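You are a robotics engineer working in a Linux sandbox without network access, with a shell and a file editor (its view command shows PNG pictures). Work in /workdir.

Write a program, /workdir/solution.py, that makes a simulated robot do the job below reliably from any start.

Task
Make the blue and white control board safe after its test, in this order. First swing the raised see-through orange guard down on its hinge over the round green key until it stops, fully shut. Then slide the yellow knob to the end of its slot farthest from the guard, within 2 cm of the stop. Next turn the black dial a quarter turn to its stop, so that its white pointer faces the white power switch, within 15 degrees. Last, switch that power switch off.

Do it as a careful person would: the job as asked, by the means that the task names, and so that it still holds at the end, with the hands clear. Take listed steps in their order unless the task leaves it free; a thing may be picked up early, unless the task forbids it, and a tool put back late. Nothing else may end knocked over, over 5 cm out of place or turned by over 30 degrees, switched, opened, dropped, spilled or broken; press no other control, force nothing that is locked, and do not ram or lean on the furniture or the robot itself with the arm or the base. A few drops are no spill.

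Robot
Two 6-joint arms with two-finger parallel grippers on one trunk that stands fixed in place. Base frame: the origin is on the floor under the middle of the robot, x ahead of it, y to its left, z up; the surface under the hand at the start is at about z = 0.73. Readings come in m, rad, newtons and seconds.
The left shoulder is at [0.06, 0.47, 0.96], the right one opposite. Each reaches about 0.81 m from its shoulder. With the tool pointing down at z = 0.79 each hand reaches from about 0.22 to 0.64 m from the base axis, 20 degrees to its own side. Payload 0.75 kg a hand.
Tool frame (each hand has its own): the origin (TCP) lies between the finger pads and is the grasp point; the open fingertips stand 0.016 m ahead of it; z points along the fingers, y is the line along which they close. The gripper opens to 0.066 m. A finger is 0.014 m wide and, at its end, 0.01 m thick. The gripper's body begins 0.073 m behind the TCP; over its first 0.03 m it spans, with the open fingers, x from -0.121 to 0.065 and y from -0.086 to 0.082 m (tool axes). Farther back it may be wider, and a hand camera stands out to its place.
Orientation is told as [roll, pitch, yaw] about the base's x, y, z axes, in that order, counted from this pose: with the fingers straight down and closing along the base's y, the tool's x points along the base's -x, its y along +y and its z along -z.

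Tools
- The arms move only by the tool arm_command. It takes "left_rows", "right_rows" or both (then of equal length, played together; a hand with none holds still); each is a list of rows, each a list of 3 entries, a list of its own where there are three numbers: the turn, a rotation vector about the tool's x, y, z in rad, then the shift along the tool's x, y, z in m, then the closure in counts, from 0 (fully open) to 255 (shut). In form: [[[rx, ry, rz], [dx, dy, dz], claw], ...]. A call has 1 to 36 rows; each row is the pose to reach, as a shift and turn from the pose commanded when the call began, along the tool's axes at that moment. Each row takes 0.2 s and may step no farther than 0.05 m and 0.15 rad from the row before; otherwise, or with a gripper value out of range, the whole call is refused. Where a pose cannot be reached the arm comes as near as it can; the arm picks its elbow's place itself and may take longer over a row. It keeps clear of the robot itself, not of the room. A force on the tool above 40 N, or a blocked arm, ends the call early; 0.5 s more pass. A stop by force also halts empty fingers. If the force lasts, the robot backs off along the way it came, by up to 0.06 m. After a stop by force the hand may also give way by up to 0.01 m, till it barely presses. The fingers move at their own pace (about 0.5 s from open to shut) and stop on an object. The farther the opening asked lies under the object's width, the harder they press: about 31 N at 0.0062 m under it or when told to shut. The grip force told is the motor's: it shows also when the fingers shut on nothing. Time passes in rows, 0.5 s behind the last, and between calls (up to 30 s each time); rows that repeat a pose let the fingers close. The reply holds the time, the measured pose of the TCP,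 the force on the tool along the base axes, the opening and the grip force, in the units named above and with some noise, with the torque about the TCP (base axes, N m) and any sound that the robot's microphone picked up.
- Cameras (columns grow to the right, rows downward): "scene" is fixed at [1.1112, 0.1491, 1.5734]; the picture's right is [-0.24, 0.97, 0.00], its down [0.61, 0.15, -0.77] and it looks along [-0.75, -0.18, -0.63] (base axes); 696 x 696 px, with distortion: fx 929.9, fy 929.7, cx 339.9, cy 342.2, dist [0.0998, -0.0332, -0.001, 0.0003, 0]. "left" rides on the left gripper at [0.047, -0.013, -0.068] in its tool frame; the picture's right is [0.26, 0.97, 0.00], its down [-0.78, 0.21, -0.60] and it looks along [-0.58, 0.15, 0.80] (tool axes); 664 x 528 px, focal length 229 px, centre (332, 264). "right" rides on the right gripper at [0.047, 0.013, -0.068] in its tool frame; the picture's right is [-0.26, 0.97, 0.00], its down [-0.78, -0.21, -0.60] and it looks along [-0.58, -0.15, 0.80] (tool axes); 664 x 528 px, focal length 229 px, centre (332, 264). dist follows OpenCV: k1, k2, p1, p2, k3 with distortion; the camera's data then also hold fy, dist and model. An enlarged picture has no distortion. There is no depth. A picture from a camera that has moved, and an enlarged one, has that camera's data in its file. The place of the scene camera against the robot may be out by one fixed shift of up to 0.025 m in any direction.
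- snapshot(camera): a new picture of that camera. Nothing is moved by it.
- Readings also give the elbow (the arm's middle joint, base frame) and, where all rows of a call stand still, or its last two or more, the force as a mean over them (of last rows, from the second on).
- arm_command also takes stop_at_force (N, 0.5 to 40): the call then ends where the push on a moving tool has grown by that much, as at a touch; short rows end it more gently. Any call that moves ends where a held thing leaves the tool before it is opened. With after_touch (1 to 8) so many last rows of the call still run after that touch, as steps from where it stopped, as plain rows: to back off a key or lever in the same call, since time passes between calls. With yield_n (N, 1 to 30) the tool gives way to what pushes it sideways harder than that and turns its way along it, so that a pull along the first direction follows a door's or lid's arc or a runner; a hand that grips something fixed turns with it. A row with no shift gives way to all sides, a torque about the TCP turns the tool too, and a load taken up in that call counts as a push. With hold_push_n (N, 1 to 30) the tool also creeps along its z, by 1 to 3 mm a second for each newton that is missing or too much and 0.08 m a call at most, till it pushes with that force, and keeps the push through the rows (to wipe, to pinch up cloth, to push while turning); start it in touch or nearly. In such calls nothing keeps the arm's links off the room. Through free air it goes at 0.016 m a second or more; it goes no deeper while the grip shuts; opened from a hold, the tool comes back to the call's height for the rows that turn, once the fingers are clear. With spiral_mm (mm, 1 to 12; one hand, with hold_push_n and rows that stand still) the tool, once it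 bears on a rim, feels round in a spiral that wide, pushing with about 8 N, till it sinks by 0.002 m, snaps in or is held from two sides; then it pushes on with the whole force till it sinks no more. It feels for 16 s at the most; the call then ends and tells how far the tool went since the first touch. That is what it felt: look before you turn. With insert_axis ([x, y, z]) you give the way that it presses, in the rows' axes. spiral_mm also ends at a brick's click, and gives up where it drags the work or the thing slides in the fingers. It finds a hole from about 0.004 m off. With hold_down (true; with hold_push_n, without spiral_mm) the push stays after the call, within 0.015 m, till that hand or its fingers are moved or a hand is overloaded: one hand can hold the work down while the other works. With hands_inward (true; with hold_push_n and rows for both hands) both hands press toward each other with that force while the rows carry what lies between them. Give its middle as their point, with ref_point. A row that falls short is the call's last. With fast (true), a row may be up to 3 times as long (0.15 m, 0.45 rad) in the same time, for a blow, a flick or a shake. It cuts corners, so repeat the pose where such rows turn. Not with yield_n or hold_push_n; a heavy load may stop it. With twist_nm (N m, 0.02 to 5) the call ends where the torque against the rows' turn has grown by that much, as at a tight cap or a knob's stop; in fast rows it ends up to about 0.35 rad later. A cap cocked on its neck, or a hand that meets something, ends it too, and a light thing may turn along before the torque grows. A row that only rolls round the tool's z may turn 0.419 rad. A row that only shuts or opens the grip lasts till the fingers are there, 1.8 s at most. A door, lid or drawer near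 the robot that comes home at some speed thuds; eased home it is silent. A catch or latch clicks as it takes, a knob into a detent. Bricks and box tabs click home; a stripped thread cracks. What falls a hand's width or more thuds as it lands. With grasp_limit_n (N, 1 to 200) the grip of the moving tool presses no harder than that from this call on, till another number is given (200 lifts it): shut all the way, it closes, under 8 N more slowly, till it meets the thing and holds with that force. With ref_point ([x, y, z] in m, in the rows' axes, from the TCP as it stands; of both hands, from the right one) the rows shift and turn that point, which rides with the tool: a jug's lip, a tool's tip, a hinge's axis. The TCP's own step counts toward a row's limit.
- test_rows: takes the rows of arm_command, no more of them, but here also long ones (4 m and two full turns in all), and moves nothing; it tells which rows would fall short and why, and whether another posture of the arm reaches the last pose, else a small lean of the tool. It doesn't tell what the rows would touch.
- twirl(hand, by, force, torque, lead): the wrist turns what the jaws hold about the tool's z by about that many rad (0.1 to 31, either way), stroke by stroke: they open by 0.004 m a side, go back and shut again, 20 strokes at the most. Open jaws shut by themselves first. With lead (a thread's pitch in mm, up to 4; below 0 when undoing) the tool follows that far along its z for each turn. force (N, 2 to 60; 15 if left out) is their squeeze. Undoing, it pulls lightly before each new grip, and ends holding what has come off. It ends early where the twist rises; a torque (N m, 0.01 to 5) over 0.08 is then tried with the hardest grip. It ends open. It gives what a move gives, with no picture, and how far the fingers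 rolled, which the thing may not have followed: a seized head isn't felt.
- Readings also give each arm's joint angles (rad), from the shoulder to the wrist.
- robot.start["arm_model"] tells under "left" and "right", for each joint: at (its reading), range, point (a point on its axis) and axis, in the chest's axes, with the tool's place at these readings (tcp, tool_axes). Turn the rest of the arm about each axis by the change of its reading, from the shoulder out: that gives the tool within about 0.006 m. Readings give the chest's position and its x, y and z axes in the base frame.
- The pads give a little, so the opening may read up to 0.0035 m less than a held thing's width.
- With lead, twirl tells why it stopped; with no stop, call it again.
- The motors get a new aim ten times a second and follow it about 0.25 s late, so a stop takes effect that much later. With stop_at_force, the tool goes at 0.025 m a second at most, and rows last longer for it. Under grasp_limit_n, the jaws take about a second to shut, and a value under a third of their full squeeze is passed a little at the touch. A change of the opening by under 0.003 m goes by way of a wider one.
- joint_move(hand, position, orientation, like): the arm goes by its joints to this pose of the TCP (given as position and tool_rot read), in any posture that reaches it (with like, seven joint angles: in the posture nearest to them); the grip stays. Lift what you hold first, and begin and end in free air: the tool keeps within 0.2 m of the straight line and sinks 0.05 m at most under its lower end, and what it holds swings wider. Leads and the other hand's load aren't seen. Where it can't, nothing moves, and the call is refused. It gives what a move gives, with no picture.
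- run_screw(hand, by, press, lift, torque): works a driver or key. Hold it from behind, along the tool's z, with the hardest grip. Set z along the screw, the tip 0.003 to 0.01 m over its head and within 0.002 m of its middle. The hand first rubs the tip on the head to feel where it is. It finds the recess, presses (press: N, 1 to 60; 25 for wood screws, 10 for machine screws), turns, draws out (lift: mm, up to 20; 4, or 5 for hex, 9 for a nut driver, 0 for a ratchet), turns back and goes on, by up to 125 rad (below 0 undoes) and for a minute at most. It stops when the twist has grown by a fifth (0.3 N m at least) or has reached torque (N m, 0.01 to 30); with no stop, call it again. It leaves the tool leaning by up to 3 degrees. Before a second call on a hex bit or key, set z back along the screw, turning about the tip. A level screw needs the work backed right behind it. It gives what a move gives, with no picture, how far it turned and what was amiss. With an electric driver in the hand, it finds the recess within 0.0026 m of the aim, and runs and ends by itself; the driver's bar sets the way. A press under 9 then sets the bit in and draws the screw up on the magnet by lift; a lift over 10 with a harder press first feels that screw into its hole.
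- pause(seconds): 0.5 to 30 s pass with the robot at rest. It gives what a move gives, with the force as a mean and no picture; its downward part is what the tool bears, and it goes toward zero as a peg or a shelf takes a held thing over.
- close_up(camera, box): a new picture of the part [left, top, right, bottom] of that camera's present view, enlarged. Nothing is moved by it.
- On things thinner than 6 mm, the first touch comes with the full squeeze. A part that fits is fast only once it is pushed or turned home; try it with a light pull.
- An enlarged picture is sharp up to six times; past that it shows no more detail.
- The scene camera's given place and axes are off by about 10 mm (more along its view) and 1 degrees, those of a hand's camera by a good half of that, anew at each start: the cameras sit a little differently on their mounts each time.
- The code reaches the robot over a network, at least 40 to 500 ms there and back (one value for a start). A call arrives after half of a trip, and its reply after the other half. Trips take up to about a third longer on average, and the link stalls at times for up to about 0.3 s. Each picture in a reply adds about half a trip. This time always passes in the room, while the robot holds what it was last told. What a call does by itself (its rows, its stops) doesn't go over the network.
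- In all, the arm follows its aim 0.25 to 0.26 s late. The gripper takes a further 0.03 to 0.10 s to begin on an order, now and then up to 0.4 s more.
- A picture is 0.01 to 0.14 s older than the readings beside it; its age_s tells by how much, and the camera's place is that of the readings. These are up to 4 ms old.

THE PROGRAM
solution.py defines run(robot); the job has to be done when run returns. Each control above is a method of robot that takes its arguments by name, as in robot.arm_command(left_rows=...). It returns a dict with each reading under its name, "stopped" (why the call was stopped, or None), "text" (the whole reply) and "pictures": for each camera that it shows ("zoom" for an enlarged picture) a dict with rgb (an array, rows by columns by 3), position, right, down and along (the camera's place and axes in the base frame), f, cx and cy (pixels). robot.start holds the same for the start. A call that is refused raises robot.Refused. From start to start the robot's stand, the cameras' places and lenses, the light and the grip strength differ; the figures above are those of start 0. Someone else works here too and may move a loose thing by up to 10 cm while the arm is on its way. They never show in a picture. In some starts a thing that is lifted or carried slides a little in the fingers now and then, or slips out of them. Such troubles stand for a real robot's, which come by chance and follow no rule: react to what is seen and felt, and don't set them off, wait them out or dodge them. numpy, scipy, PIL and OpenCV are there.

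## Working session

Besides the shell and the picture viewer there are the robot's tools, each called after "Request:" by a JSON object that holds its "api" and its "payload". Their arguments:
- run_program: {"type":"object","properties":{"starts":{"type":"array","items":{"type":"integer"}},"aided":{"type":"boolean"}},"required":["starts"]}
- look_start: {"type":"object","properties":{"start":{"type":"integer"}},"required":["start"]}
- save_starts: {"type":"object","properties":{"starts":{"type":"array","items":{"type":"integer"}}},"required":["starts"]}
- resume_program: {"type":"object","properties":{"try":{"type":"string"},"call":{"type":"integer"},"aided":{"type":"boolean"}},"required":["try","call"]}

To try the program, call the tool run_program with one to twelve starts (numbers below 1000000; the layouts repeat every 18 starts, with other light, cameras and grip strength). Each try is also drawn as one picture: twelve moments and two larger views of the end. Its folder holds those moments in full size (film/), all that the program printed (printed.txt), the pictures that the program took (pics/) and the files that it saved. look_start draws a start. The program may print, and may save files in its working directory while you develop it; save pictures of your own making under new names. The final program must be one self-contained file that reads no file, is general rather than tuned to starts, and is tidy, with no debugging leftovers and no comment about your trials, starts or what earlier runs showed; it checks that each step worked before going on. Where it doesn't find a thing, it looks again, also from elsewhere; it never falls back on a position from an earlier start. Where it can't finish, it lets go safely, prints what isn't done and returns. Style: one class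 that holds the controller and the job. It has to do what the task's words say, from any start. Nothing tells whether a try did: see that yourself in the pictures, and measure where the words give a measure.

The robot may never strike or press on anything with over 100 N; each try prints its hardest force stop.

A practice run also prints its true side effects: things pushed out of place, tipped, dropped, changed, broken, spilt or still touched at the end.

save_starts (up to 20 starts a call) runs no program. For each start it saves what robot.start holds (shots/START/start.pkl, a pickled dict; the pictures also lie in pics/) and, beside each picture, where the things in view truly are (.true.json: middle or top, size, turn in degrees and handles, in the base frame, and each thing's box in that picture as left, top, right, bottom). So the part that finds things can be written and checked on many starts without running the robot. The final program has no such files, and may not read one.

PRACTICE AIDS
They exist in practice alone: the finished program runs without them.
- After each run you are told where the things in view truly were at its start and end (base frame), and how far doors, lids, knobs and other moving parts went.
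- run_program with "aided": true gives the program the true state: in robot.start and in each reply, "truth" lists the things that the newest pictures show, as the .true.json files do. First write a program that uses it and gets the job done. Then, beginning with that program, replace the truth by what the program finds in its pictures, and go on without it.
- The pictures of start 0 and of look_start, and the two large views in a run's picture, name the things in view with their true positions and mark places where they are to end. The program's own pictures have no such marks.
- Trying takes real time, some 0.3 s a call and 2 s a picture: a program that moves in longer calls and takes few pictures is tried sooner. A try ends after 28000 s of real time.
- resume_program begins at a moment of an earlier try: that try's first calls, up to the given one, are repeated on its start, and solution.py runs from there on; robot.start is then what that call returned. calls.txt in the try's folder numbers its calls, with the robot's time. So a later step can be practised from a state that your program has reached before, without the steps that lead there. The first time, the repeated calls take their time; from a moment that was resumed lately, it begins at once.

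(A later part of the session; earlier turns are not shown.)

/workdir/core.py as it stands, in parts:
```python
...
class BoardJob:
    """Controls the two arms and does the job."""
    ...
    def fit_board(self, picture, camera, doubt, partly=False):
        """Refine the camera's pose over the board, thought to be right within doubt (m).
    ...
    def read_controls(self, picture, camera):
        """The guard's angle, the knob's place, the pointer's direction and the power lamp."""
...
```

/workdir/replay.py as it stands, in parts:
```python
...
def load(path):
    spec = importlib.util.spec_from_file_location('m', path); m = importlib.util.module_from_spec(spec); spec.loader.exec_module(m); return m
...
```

View /workdir/order.png

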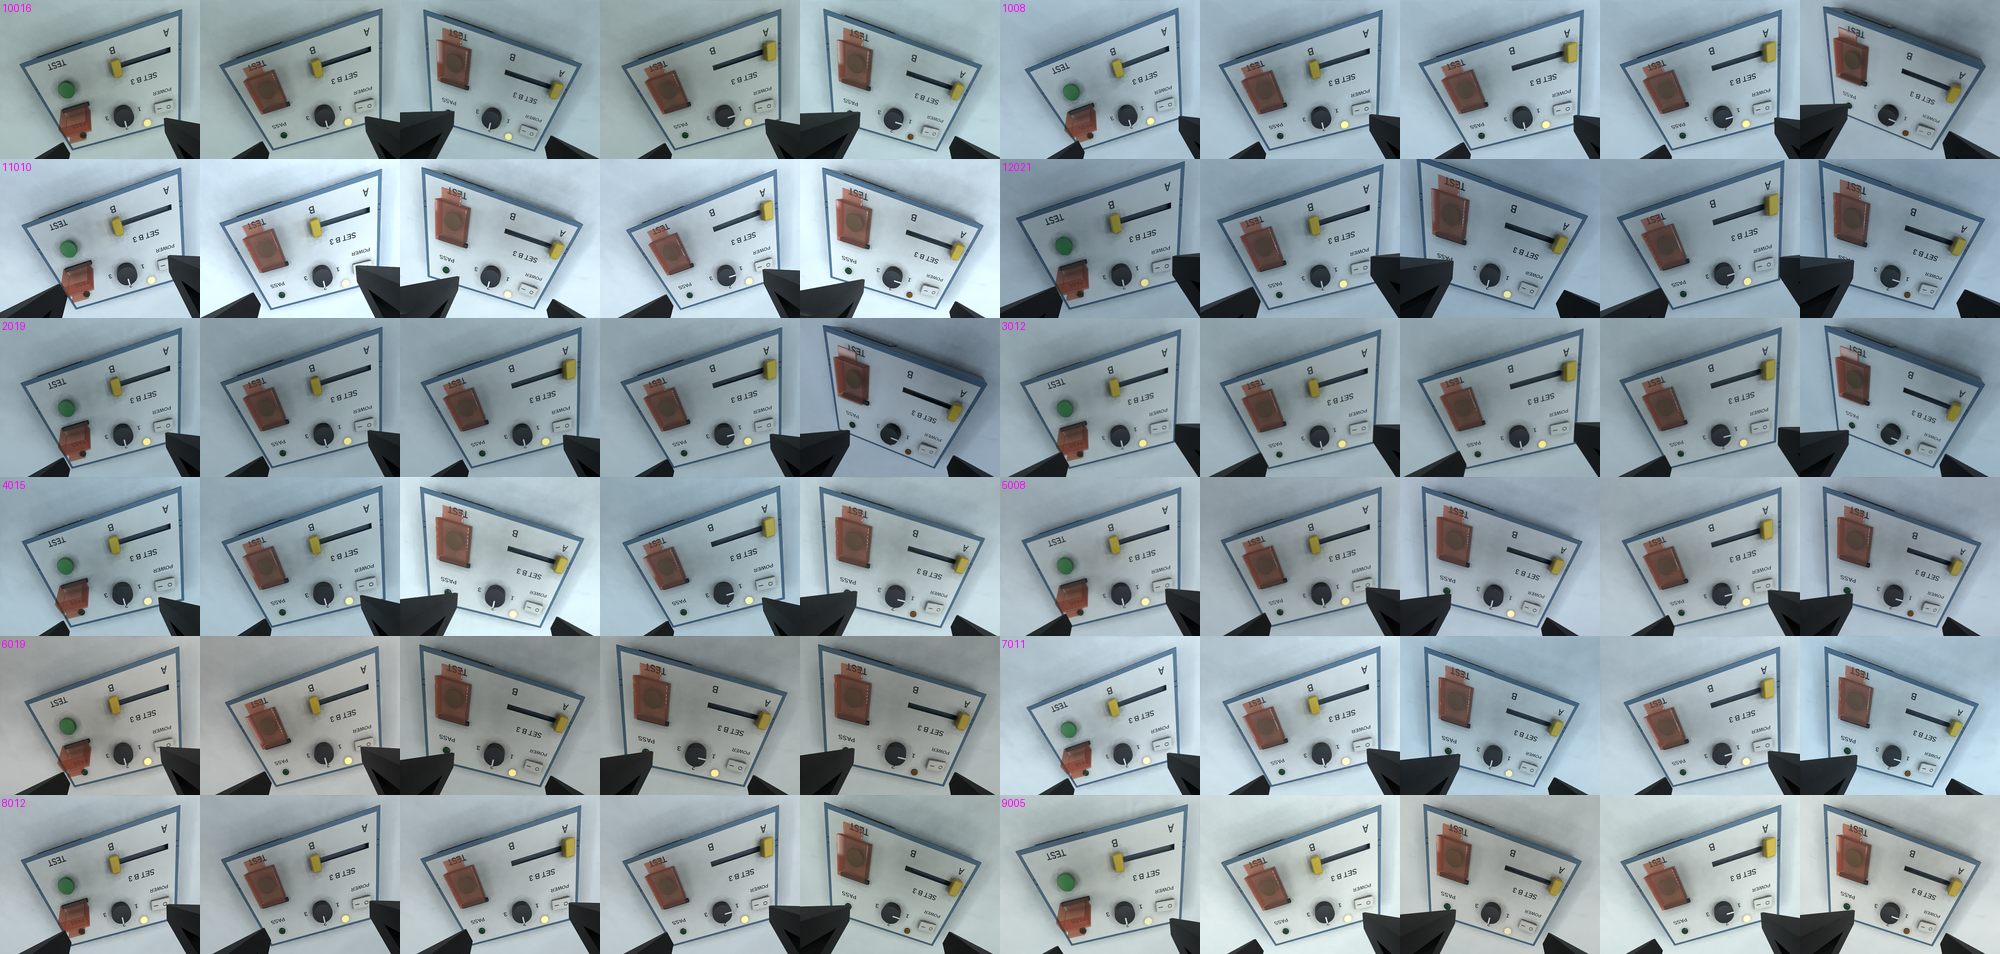

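View /workdir/runs/017_start11010/film.png

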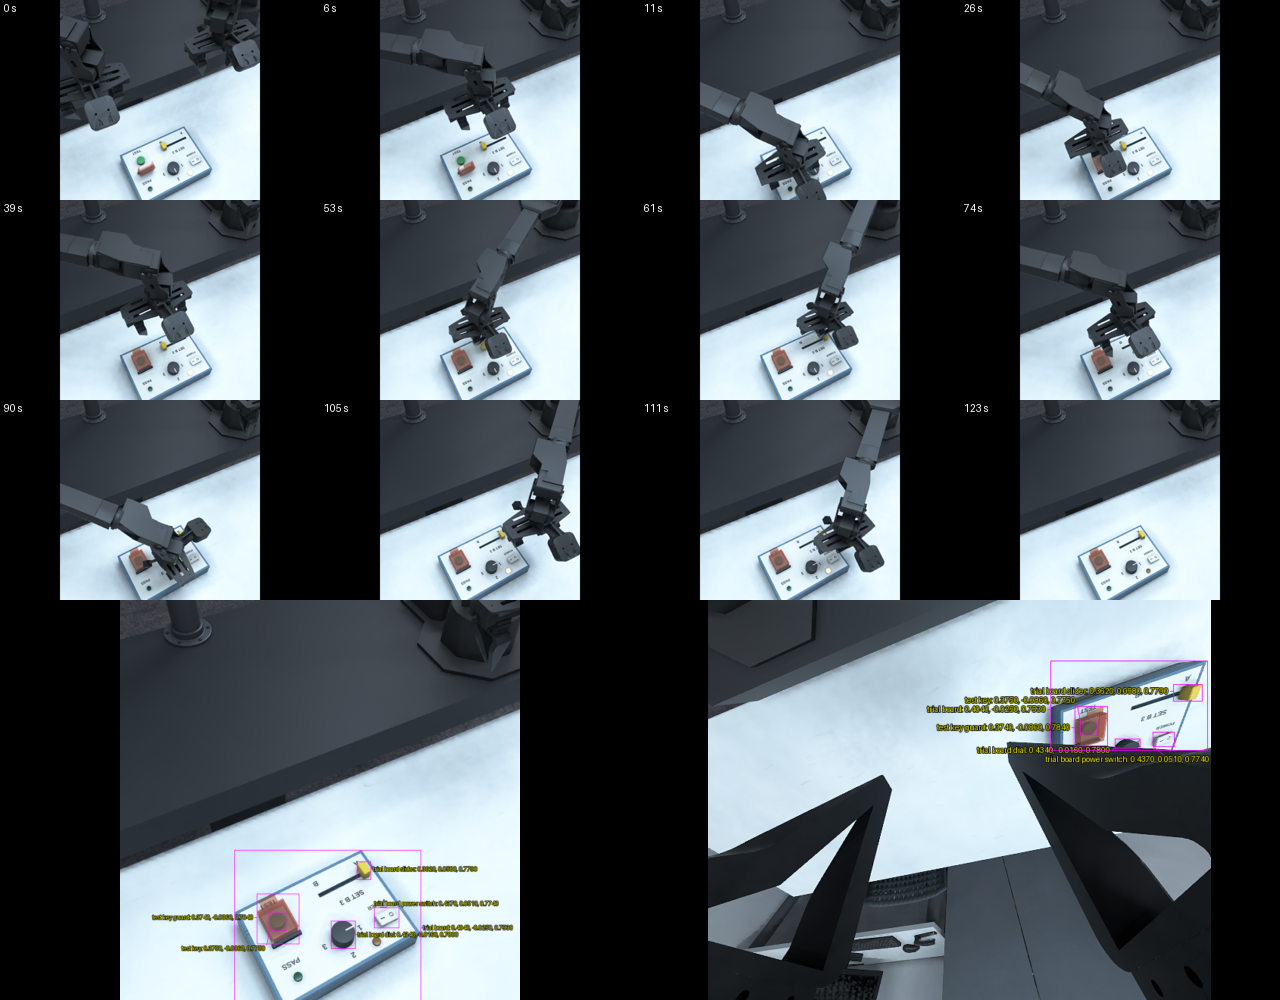

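```bash
cd /workdir && cat > t_stress.py <<'EOF'
import glob, pickle, numpy as np, core, warnings
from collections import Counter
warnings.simplefilter('ignore')
J = core.BoardJob.__new__(core.BoardJob)
R = [r for run in sorted(glob.glob('runs/015_*')) for r in pickle.load(open(run + '/log.pkl', 'rb'))[2]]
rng = np.random.default_rng(0)
for name, white, cast in [('dark', 80, (1,1,1)), ('bright', 255, (1,1,1)), ('over', 300, (1,1,1)), ('way over', 380, (1,1,1)), ('warm', 200, (1.2,1,0.8)), ('cold', 200, (0.82,1,1.2))]:
    c = Counter()
    for p, cam, T, s in R:
        rgb = p['rgb'].astype(float)
        q = dict(p, rgb=np.clip(rgb * white / np.median(rgb[..., 1]) * cast + rng.normal(0, 3, rgb.shape), 0, 255).astype(np.uint8)); q.pop('smooth', None)
        fit = J.fit_board(q, cam, 0.004)
        if not fit: c['nofit'] += 1; continue
        t = J.read_controls(q, fit[0]); c['n'] += 1
        for k, tol in (('guard', 0.06), ('knob', 0.004), ('dial', 0.07), ('power', 0.5)):
            v = getattr(t, k)
            if v is None: c[k + ' none'] += 1
            elif abs(float(v) - float(s[k])) > tol: c[k + ' wrong'] += 1
    print(name, dict(c))
EOF
python3 t_stress.py
```

```text
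dark {'n': 60}
bright {'n': 60}
over {'n': 60}
way over {'n': 60, 'knob none': 17, 'guard wrong': 7}
warm {'n': 60}
cold {'n': 60}
```

Request:
{"api": "run_program", "payload": {"starts": [104729,224737,350377,479909,611953,746773,882377,918000,555555,313131,787878,999996]}}

```text
start 104729: the program ran to its end; ended at 132 s after 68 calls; force stops 0; side effects: none; picture: runs/018_start104729/film.png
truly, at the start (base frame, m): test key guard middle [0.419, -0.081, 0.8], turned to 105.0 degrees (shut 0.0, open 105.0); trial board slider middle [0.37, -0.006, 0.779], slid to 0.07 (shut 0.0, open 0.07); trial board dial middle [0.439, -0.013, 0.78], turned to 90.0 degrees (shut 0.0, open 180.0); trial board power switch middle [0.445, 0.054, 0.774], turned to 9.0 degrees (shut -9.0, open 9.0); test key middle [0.378, -0.081, 0.775], slid to -0.0 (shut 0.0, open 0.003); trial board middle [0.409, -0.021, 0.753], turned -90.0 degrees
truly, at the end (base frame, m): test key guard middle [0.376, -0.082, 0.784], turned to -0.0 degrees (shut 0.0, open 105.0); trial board slider middle [0.37, 0.063, 0.779], slid to 0.0 (shut 0.0, open 0.07); trial board dial middle [0.438, -0.014, 0.78], turned to 0.0 degrees (shut 0.0, open 180.0); trial board power switch middle [0.445, 0.053, 0.774], turned to -9.0 degrees (shut -9.0, open 9.0); test key middle [0.377, -0.082, 0.775], slid to -0.0 (shut 0.0, open 0.003); trial board middle [0.408, -0.022, 0.753], turned -90.0 degrees
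truly, parts that move: test key guard turns from 0 (shut) to 105 (open) degrees: 105 at the start, -0 to 105 on the way, -0 at the end; trial board slider slides from 0 (shut) to 70 (open) mm: 70 at the start, -0 to 70 on the way, 0 at the end; trial board dial turns from 0 (shut) to 180 (open) degrees: 90 at the start, -0 to 90 on the way, 0 at the end; trial board power switch turns from -9 (shut) to 9 (open) degrees: 9 at the start, -9 to 9 on the way, -9 at the end; test key slides from 0 (shut) to 3 (open) mm: -0 at the start, -0 to -0 on the way, -0 at the end
Done: guard shut, knob at its far stop, dial at its stop, power off.

start 224737: the program ran to its end; ended at 121 s after 63 calls; force stops 0; side effects: none; picture: runs/018_start224737/film.png
truly, at the start (base frame, m): test key guard middle [0.369, -0.081, 0.8], turned to 105.0 degrees (shut 0.0, open 105.0); trial board slider middle [0.32, -0.006, 0.779], slid to 0.07 (shut 0.0, open 0.07); trial board dial middle [0.389, -0.013, 0.78], turned to 90.0 degrees (shut 0.0, open 180.0); trial board power switch middle [0.395, 0.054, 0.774], turned to 9.0 degrees (shut -9.0, open 9.0); test key middle [0.328, -0.081, 0.775], slid to -0.0 (shut 0.0, open 0.003); trial board middle [0.359, -0.021, 0.753], turned -90.0 degrees
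truly, at the end (base frame, m): test key guard middle [0.326, -0.079, 0.784], turned to -0.0 degrees (shut 0.0, open 105.0); trial board slider middle [0.319, 0.066, 0.779], slid to 0.0 (shut 0.0, open 0.07); trial board dial middle [0.388, -0.011, 0.78], turned to 0.0 degrees (shut 0.0, open 180.0); trial board power switch middle [0.394, 0.056, 0.774], turned to -9.0 degrees (shut -9.0, open 9.0); test key middle [0.327, -0.079, 0.775], slid to -0.0 (shut 0.0, open 0.003); trial board middle [0.358, -0.019, 0.753], turned -90.0 degrees
truly, parts that move: test key guard turns from 0 (shut) to 105 (open) degrees: 105 at the start, -0 to 105 on the way, -0 at the end; trial board slider slides from 0 (shut) to 70 (open) mm: 70 at the start, -0 to 70 on the way, 0 at the end; trial board dial turns from 0 (shut) to 180 (open) degrees: 90 at the start, -0 to 90 on the way, 0 at the end; trial board power switch turns from -9 (shut) to 9 (open) degrees: 9 at the start, -9 to 9 on the way, -9 at the end; test key slides from 0 (shut) to 3 (open) mm: -0 at the start, -0 to -0 on the way, -0 at the end
Done: guard shut, knob at its far stop, dial at its stop, power off.

start 350377: the program ran to its end; ended at 142 s after 67 calls; force stops 0; side effects: none; picture: runs/018_start350377/film.png
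truly, at the start (base frame, m): test key guard middle [0.369, -0.081, 0.8], turned to 105.0 degrees (shut 0.0, open 105.0); trial board slider middle [0.32, -0.006, 0.779], slid to 0.07 (shut 0.0, open 0.07); trial board dial middle [0.389, -0.013, 0.78], turned to 90.0 degrees (shut 0.0, open 180.0); trial board power switch middle [0.395, 0.054, 0.774], turned to 9.0 degrees (shut -9.0, open 9.0); test key middle [0.328, -0.081, 0.775], slid to -0.0 (shut 0.0, open 0.003); trial board middle [0.359, -0.021, 0.753], turned -90.0 degrees
truly, at the end (base frame, m): test key guard middle [0.327, -0.079, 0.784], turned to -0.0 degrees (shut 0.0, open 105.0); trial board slider middle [0.32, 0.066, 0.779], slid to 0.0 (shut 0.0, open 0.07); trial board dial middle [0.389, -0.011, 0.78], turned to 0.0 degrees (shut 0.0, open 180.0); trial board power switch middle [0.395, 0.056, 0.774], turned to -9.0 degrees (shut -9.0, open 9.0); test key middle [0.328, -0.079, 0.775], slid to -0.0 (shut 0.0, open 0.003); trial board middle [0.359, -0.019, 0.753], turned -90.0 degrees
truly, parts that move: test key guard turns from 0 (shut) to 105 (open) degrees: 105 at the start, -0 to 105 on the way, -0 at the end; trial board slider slides from 0 (shut) to 70 (open) mm: 70 at the start, -0 to 70 on the way, 0 at the end; trial board dial turns from 0 (shut) to 180 (open) degrees: 90 at the start, -0 to 90 on the way, 0 at the end; trial board power switch turns from -9 (shut) to 9 (open) degrees: 9 at the start, -9 to 9 on the way, -9 at the end; test key slides from 0 (shut) to 3 (open) mm: -0 at the start, -0 to -0 on the way, -0 at the end
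Done: guard shut, knob at its far stop, dial at its stop, power off.

start 479909: the program ran to its end; ended at 121 s after 66 calls; force stops 0; side effects: none; picture: runs/018_start479909/film.png
truly, at the start (base frame, m): test key guard middle [0.369, -0.081, 0.8], turned to 105.0 degrees (shut 0.0, open 105.0); trial board slider middle [0.32, -0.006, 0.779], slid to 0.07 (shut 0.0, open 0.07); trial board dial middle [0.389, -0.013, 0.78], turned to 90.0 degrees (shut 0.0, open 180.0); trial board power switch middle [0.395, 0.054, 0.774], turned to 9.0 degrees (shut -9.0, open 9.0); test key middle [0.328, -0.081, 0.775], slid to -0.0 (shut 0.0, open 0.003); trial board middle [0.359, -0.021, 0.753], turned -90.0 degrees
truly, at the end (base frame, m): test key guard middle [0.327, -0.08, 0.784], turned to -0.0 degrees (shut 0.0, open 105.0); trial board slider middle [0.32, 0.065, 0.779], slid to 0.0 (shut 0.0, open 0.07); trial board dial middle [0.389, -0.012, 0.78], turned to 0.0 degrees (shut 0.0, open 180.0); trial board power switch middle [0.395, 0.055, 0.774], turned to -9.0 degrees (shut -9.0, open 9.0); test key middle [0.328, -0.08, 0.775], slid to -0.0 (shut 0.0, open 0.003); trial board middle [0.359, -0.02, 0.753], turned -90.0 degrees
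truly, parts that move: test key guard turns from 0 (shut) to 105 (open) degrees: 105 at the start, -0 to 105 on the way, -0 at the end; trial board slider slides from 0 (shut) to 70 (open) mm: 70 at the start, -0 to 70 on the way, 0 at the end; trial board dial turns from 0 (shut) to 180 (open) degrees: 90 at the start, -0 to 90 on the way, 0 at the end; trial board power switch turns from -9 (shut) to 9 (open) degrees: 9 at the start, -9 to 9 on the way, -9 at the end; test key slides from 0 (shut) to 3 (open) mm: -0 at the start, -0 to -0 on the way, -0 at the end
Done: guard shut, knob at its far stop, dial at its stop, power off.

start 611953: the program ran to its end; ended at 116 s after 58 calls; force stops 0; side effects: none; picture: runs/018_start611953/film.png
truly, at the start (base frame, m): test key guard middle [0.369, -0.081, 0.8], turned to 105.0 degrees (shut 0.0, open 105.0); trial board slider middle [0.32, -0.006, 0.779], slid to 0.07 (shut 0.0, open 0.07); trial board dial middle [0.389, -0.013, 0.78], turned to 90.0 degrees (shut 0.0, open 180.0); trial board power switch middle [0.395, 0.054, 0.774], turned to 9.0 degrees (shut -9.0, open 9.0); test key middle [0.328, -0.081, 0.775], slid to -0.0 (shut 0.0, open 0.003); trial board middle [0.359, -0.021, 0.753], turned -90.0 degrees
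truly, at the end (base frame, m): test key guard middle [0.326, -0.08, 0.784], turned to -0.0 degrees (shut 0.0, open 105.0); trial board slider middle [0.318, 0.065, 0.779], slid to 0.0 (shut 0.0, open 0.07); trial board dial middle [0.388, -0.012, 0.78], turned to 0.0 degrees (shut 0.0, open 180.0); trial board power switch middle [0.393, 0.056, 0.774], turned to -9.0 degrees (shut -9.0, open 9.0); test key middle [0.327, -0.08, 0.775], slid to -0.0 (shut 0.0, open 0.003); trial board middle [0.358, -0.02, 0.753], turned -90.0 degrees
truly, parts that move: test key guard turns from 0 (shut) to 105 (open) degrees: 105 at the start, -0 to 105 on the way, -0 at the end; trial board slider slides from 0 (shut) to 70 (open) mm: 70 at the start, -0 to 70 on the way, 0 at the end; trial board dial turns from 0 (shut) to 180 (open) degrees: 90 at the start, -0 to 90 on the way, 0 at the end; trial board power switch turns from -9 (shut) to 9 (open) degrees: 9 at the start, -9 to 9 on the way, -9 at the end; test key slides from 0 (shut) to 3 (open) mm: -0 at the start, -0 to -0 on the way, -0 at the end
Done: guard shut, knob at its far stop, dial at its stop, power off.

start 746773: the program ran to its end; ended at 134 s after 65 calls; force stops 0; side effects: none; picture: runs/018_start746773/film.png
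truly, at the start (base frame, m): test key guard middle [0.369, -0.081, 0.8], turned to 105.0 degrees (shut 0.0, open 105.0); trial board slider middle [0.32, -0.006, 0.779], slid to 0.07 (shut 0.0, open 0.07); trial board dial middle [0.389, -0.013, 0.78], turned to 90.0 degrees (shut 0.0, open 180.0); trial board power switch middle [0.395, 0.054, 0.774], turned to 9.0 degrees (shut -9.0, open 9.0); test key middle [0.328, -0.081, 0.775], slid to -0.0 (shut 0.0, open 0.003); trial board middle [0.359, -0.021, 0.753], turned -90.0 degrees
truly, at the end (base frame, m): test key guard middle [0.326, -0.078, 0.784], turned to -0.0 degrees (shut 0.0, open 105.0); trial board slider middle [0.318, 0.067, 0.779], slid to 0.0 (shut 0.0, open 0.07); trial board dial middle [0.387, -0.01, 0.78], turned to 0.0 degrees (shut 0.0, open 180.0); trial board power switch middle [0.393, 0.058, 0.774], turned to -9.0 degrees (shut -9.0, open 9.0); test key middle [0.327, -0.078, 0.775], slid to -0.0 (shut 0.0, open 0.003); trial board middle [0.358, -0.018, 0.753], turned -89.0 degrees
truly, parts that move: test key guard turns from 0 (shut) to 105 (open) degrees: 105 at the start, -0 to 105 on the way, -0 at the end; trial board slider slides from 0 (shut) to 70 (open) mm: 70 at the start, -0 to 70 on the way, 0 at the end; trial board dial turns from 0 (shut) to 180 (open) degrees: 90 at the start, -0 to 90 on the way, 0 at the end; trial board power switch turns from -9 (shut) to 9 (open) degrees: 9 at the start, -9 to 9 on the way, -9 at the end; test key slides from 0 (shut) to 3 (open) mm: -0 at the start, -0 to -0 on the way, -0 at the end
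Done: guard shut, knob at its far stop, dial at its stop, power off.

start 882377: the program ran to its end; ended at 110 s after 67 calls; force stops 0; side effects: none; picture: runs/018_start882377/film.png
truly, at the start (base frame, m): test key guard middle [0.419, -0.081, 0.8], turned to 105.0 degrees (shut 0.0, open 105.0); trial board slider middle [0.37, -0.006, 0.779], slid to 0.07 (shut 0.0, open 0.07); trial board dial middle [0.439, -0.013, 0.78], turned to 90.0 degrees (shut 0.0, open 180.0); trial board power switch middle [0.445, 0.054, 0.774], turned to 9.0 degrees (shut -9.0, open 9.0); test key middle [0.378, -0.081, 0.775], slid to -0.0 (shut 0.0, open 0.003); trial board middle [0.409, -0.021, 0.753], turned -90.0 degrees
truly, at the end (base frame, m): test key guard middle [0.374, -0.082, 0.784], turned to -0.0 degrees (shut 0.0, open 105.0); trial board slider middle [0.368, 0.063, 0.779], slid to 0.0 (shut 0.0, open 0.07); trial board dial middle [0.436, -0.015, 0.78], turned to 0.0 degrees (shut 0.0, open 180.0); trial board power switch middle [0.443, 0.053, 0.774], turned to -9.0 degrees (shut -9.0, open 9.0); test key middle [0.375, -0.082, 0.775], slid to -0.0 (shut 0.0, open 0.003); trial board middle [0.406, -0.022, 0.753], turned -90.0 degrees
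truly, parts that move: test key guard turns from 0 (shut) to 105 (open) degrees: 105 at the start, -0 to 105 on the way, -0 at the end; trial board slider slides from 0 (shut) to 70 (open) mm: 70 at the start, -0 to 70 on the way, 0 at the end; trial board dial turns from 0 (shut) to 180 (open) degrees: 90 at the start, -0 to 90 on the way, 0 at the end; trial board power switch turns from -9 (shut) to 9 (open) degrees: 9 at the start, -9 to 9 on the way, -9 at the end; test key slides from 0 (shut) to 3 (open) mm: -0 at the start, -0 to -0 on the way, -0 at the end
Done: guard shut, knob at its far stop, dial at its stop, power off.

start 918000: the program ran to its end; ended at 102 s after 58 calls; force stops 0; side effects: none; picture: runs/018_start918000/film.png
truly, at the start (base frame, m): test key guard middle [0.469, -0.131, 0.8], turned to 105.0 degrees (shut 0.0, open 105.0); trial board slider middle [0.42, -0.056, 0.779], slid to 0.07 (shut 0.0, open 0.07); trial board dial middle [0.489, -0.063, 0.78], turned to 90.0 degrees (shut 0.0, open 180.0); trial board power switch middle [0.495, 0.004, 0.774], turned to 9.0 degrees (shut -9.0, open 9.0); trial board middle [0.459, -0.071, 0.753], turned -90.0 degrees; test key middle [0.428, -0.131, 0.775], slid to -0.0 (shut 0.0, open 0.003)
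truly, at the end (base frame, m): test key guard middle [0.428, -0.133, 0.784], turned to -0.0 degrees (shut 0.0, open 105.0); trial board slider middle [0.419, 0.012, 0.779], slid to 0.0 (shut 0.0, open 0.07); trial board dial middle [0.489, -0.064, 0.78], turned to 0.0 degrees (shut 0.0, open 180.0); trial board power switch middle [0.494, 0.003, 0.774], turned to -9.0 degrees (shut -9.0, open 9.0); test key middle [0.429, -0.133, 0.775], slid to -0.0 (shut 0.0, open 0.003); trial board middle [0.459, -0.073, 0.753], turned -89.0 degrees
truly, parts that move: test key guard turns from 0 (shut) to 105 (open) degrees: 105 at the start, -0 to 105 on the way, -0 at the end; trial board slider slides from 0 (shut) to 70 (open) mm: 70 at the start, -0 to 70 on the way, 0 at the end; trial board dial turns from 0 (shut) to 180 (open) degrees: 90 at the start, -0 to 90 on the way, 0 at the end; trial board power switch turns from -9 (shut) to 9 (open) degrees: 9 at the start, -9 to 9 on the way, -9 at the end; test key slides from 0 (shut) to 3 (open) mm: -0 at the start, -0 to -0 on the way, -0 at the end
Done: guard shut, knob at its far stop, dial at its stop, power off.

start 555555: the program ran to its end; ended at 123 s after 64 calls; force stops 0; side effects: none; picture: runs/018_start555555/film.png
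truly, at the start (base frame, m): test key guard middle [0.469, -0.131, 0.8], turned to 105.0 degrees (shut 0.0, open 105.0); trial board slider middle [0.42, -0.056, 0.779], slid to 0.07 (shut 0.0, open 0.07); trial board dial middle [0.489, -0.063, 0.78], turned to 90.0 degrees (shut 0.0, open 180.0); trial board power switch middle [0.495, 0.004, 0.774], turned to 9.0 degrees (shut -9.0, open 9.0); trial board middle [0.459, -0.071, 0.753], turned -90.0 degrees; test key middle [0.428, -0.131, 0.775], slid to -0.0 (shut 0.0, open 0.003)
truly, at the end (base frame, m): test key guard middle [0.427, -0.13, 0.784], turned to -0.0 degrees (shut 0.0, open 105.0); trial board slider middle [0.422, 0.015, 0.779], slid to 0.0 (shut 0.0, open 0.07); trial board dial middle [0.49, -0.063, 0.78], turned to 0.0 degrees (shut 0.0, open 180.0); trial board power switch middle [0.497, 0.004, 0.774], turned to -9.0 degrees (shut -9.0, open 9.0); test key middle [0.428, -0.13, 0.775], slid to -0.0 (shut 0.0, open 0.003); trial board middle [0.46, -0.071, 0.753], turned -91.0 degrees
truly, parts that move: test key guard turns from 0 (shut) to 105 (open) degrees: 105 at the start, -0 to 105 on the way, -0 at the end; trial board slider slides from 0 (shut) to 70 (open) mm: 70 at the start, -0 to 70 on the way, 0 at the end; trial board dial turns from 0 (shut) to 180 (open) degrees: 90 at the start, -0 to 90.1 on the way, 0 at the end; trial board power switch turns from -9 (shut) to 9 (open) degrees: 9 at the start, -9 to 9 on the way, -9 at the end; test key slides from 0 (shut) to 3 (open) mm: -0 at the start, -0 to -0 on the way, -0 at the end
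Done: guard shut, knob at its far stop, dial at its stop, power off.

start 313131: the program ran to its end; ended at 109 s after 60 calls; force stops 0; side effects: none; picture: runs/018_start313131/film.png
truly, at the start (base frame, m): test key guard middle [0.469, -0.131, 0.8], turned to 105.0 degrees (shut 0.0, open 105.0); trial board slider middle [0.42, -0.056, 0.779], slid to 0.07 (shut 0.0, open 0.07); trial board dial middle [0.489, -0.063, 0.78], turned to 90.0 degrees (shut 0.0, open 180.0); trial board power switch middle [0.495, 0.004, 0.774], turned to 9.0 degrees (shut -9.0, open 9.0); test key middle [0.428, -0.131, 0.775], slid to -0.0 (shut 0.0, open 0.003); trial board middle [0.459, -0.071, 0.753], turned -90.0 degrees
truly, at the end (base frame, m): test key guard middle [0.426, -0.133, 0.784], turned to -0.0 degrees (shut 0.0, open 105.0); trial board slider middle [0.42, 0.012, 0.779], slid to 0.0 (shut 0.0, open 0.07); trial board dial middle [0.488, -0.066, 0.78], turned to 0.0 degrees (shut 0.0, open 180.0); trial board power switch middle [0.495, 0.001, 0.774], turned to -9.0 degrees (shut -9.0, open 9.0); test key middle [0.427, -0.133, 0.775], slid to -0.0 (shut 0.0, open 0.003); trial board middle [0.458, -0.073, 0.753], turned -91.0 degrees
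truly, parts that move: test key guard turns from 0 (shut) to 105 (open) degrees: 105 at the start, -0 to 105 on the way, -0 at the end; trial board slider slides from 0 (shut) to 70 (open) mm: 70 at the start, -0 to 70 on the way, 0 at the end; trial board dial turns from 0 (shut) to 180 (open) degrees: 90 at the start, -0 to 90 on the way, 0 at the end; trial board power switch turns from -9 (shut) to 9 (open) degrees: 9 at the start, -9 to 9 on the way, -9 at the end; test key slides from 0 (shut) to 3 (open) mm: -0 at the start, -0 to -0 on the way, -0 at the end
Done: guard shut, knob at its far stop, dial at its stop, power off.

start 787878: the program ran to its end; ended at 125 s after 66 calls; force stops 0; side effects: none; picture: runs/018_start787878/film.png
truly, at the start (base frame, m): test key guard middle [0.469, -0.131, 0.8], turned to 105.0 degrees (shut 0.0, open 105.0); trial board slider middle [0.42, -0.056, 0.779], slid to 0.07 (shut 0.0, open 0.07); trial board dial middle [0.489, -0.063, 0.78], turned to 90.0 degrees (shut 0.0, open 180.0); trial board power switch middle [0.495, 0.004, 0.774], turned to 9.0 degrees (shut -9.0, open 9.0); trial board middle [0.459, -0.071, 0.753], turned -90.0 degrees; test key middle [0.428, -0.131, 0.775], slid to -0.0 (shut 0.0, open 0.003)
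truly, at the end (base frame, m): test key guard middle [0.424, -0.132, 0.784], turned to -0.0 degrees (shut 0.0, open 105.0); trial board slider middle [0.418, 0.013, 0.779], slid to 0.0 (shut 0.0, open 0.07); trial board dial middle [0.486, -0.065, 0.78], turned to 0.0 degrees (shut 0.0, open 180.0); trial board power switch middle [0.493, 0.003, 0.774], turned to -9.0 degrees (shut -9.0, open 9.0); test key middle [0.425, -0.132, 0.775], slid to -0.0 (shut 0.0, open 0.003); trial board middle [0.456, -0.072, 0.753], turned -90.0 degrees
truly, parts that move: test key guard turns from 0 (shut) to 105 (open) degrees: 105 at the start, -0 to 105 on the way, -0 at the end; trial board slider slides from 0 (shut) to 70 (open) mm: 70 at the start, -0 to 70 on the way, 0 at the end; trial board dial turns from 0 (shut) to 180 (open) degrees: 90 at the start, -0 to 90 on the way, 0 at the end; trial board power switch turns from -9 (shut) to 9 (open) degrees: 9 at the start, -9 to 9 on the way, -9 at the end; test key slides from 0 (shut) to 3 (open) mm: -0 at the start, -0 to -0 on the way, -0 at the end
Done: guard shut, knob at its far stop, dial at its stop, power off.

start 999996: the program ran to its end; ended at 115 s after 64 calls; force stops 0; side effects: none; picture: runs/018_start999996/film.png
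truly, at the start (base frame, m): test key guard middle [0.469, -0.131, 0.8], turned to 105.0 degrees (shut 0.0, open 105.0); trial board slider middle [0.42, -0.056, 0.779], slid to 0.07 (shut 0.0, open 0.07); trial board dial middle [0.489, -0.063, 0.78], turned to 90.0 degrees (shut 0.0, open 180.0); trial board power switch middle [0.495, 0.004, 0.774], turned to 9.0 degrees (shut -9.0, open 9.0); test key middle [0.428, -0.131, 0.775], slid to -0.0 (shut 0.0, open 0.003); trial board middle [0.459, -0.071, 0.753], turned -90.0 degrees
truly, at the end (base frame, m): test key guard middle [0.428, -0.136, 0.784], turned to -0.0 degrees (shut 0.0, open 105.0); trial board slider middle [0.417, 0.009, 0.779], slid to 0.0 (shut 0.0, open 0.07); trial board dial middle [0.488, -0.066, 0.78], turned to 0.0 degrees (shut 0.0, open 180.0); trial board power switch middle [0.492, 0.001, 0.774], turned to -9.0 degrees (shut -9.0, open 9.0); test key middle [0.429, -0.136, 0.775], slid to -0.0 (shut 0.0, open 0.003); trial board middle [0.458, -0.075, 0.753], turned -88.0 degrees
truly, parts that move: test key guard turns from 0 (shut) to 105 (open) degrees: 105 at the start, -0 to 105 on the way, -0 at the end; trial board slider slides from 0 (shut) to 70 (open) mm: 70 at the start, -0 to 70 on the way, 0 at the end; trial board dial turns from 0 (shut) to 180 (open) degrees: 90 at the start, -0 to 90 on the way, 0 at the end; trial board power switch turns from -9 (shut) to 9 (open) degrees: 9 at the start, -9 to 9 on the way, -9 at the end; test key slides from 0 (shut) to 3 (open) mm: -0 at the start, -0 to -0 on the way, -0 at the end
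Done: guard shut, knob at its far stop, dial at its stop, power off.
```

```bash
cd /workdir && for d in runs/018_*; do echo -n "$(ls $d/pics/*zoom.png | wc -l) "; done; echo; python3 - <<'EOF'
import glob
from PIL import Image, ImageDraw
runs = sorted(glob.glob('runs/018_*'))
W, H = 200, 159
im = Image.new('RGB', (10 * W, 6 * H))
for i, r in enumerate(runs):
    for j, f in enumerate(sorted(glob.glob(r + '/pics/*zoom.png'))):
        t = Image.open(f).convert('RGB').resize((W, H), Image.LANCZOS)
        if j == 0: ImageDraw.Draw(t).text((2, 2), r[14:], fill=(255, 0, 255))
        im.paste(t, ((i % 2 * 5 + j) * W, i // 2 * H))
im.save('order2.png')
EOF
cmp solution.py runs/018_start999996/solution.py && echo "solution.py is the version tried"; tail -3 solution.py
```

```text
5 5 5 5 5 5 5 5 5 5 5 5 
solution.py is the version tried

def run(robot):
    BoardJob(robot).run()
```

View /workdir/order2.png

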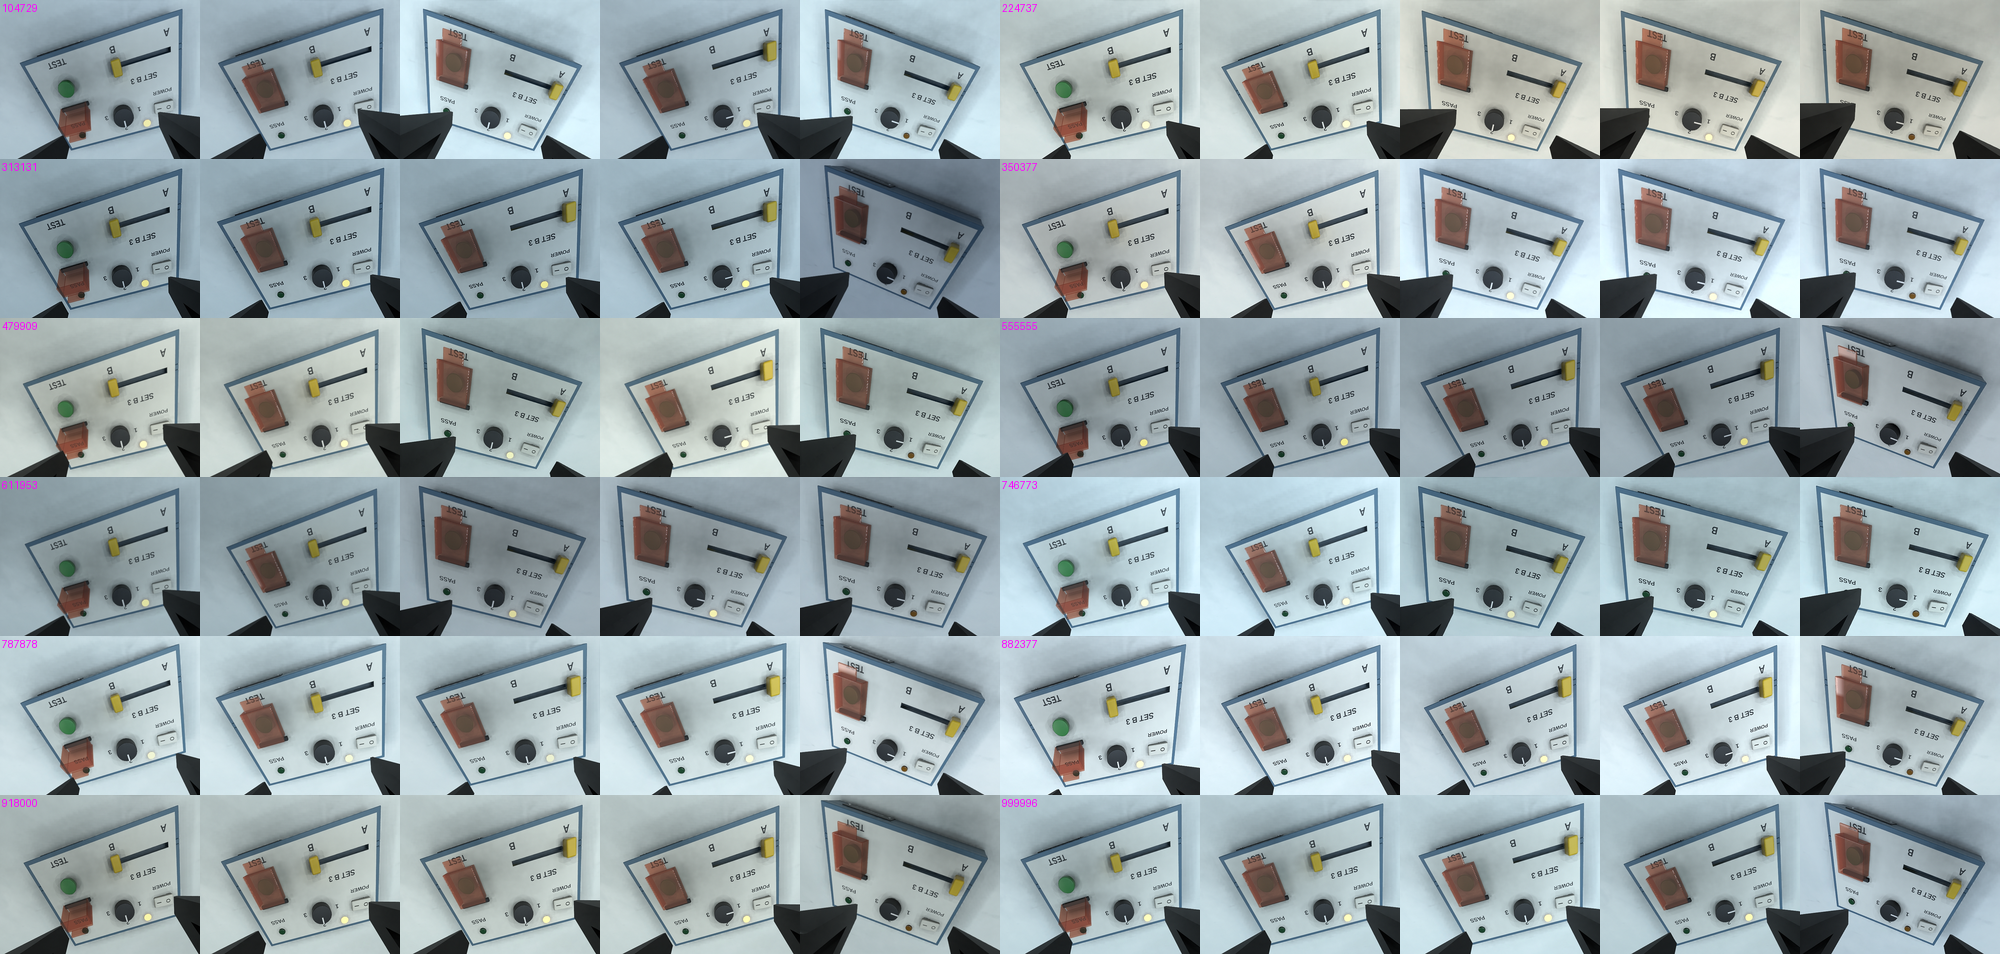

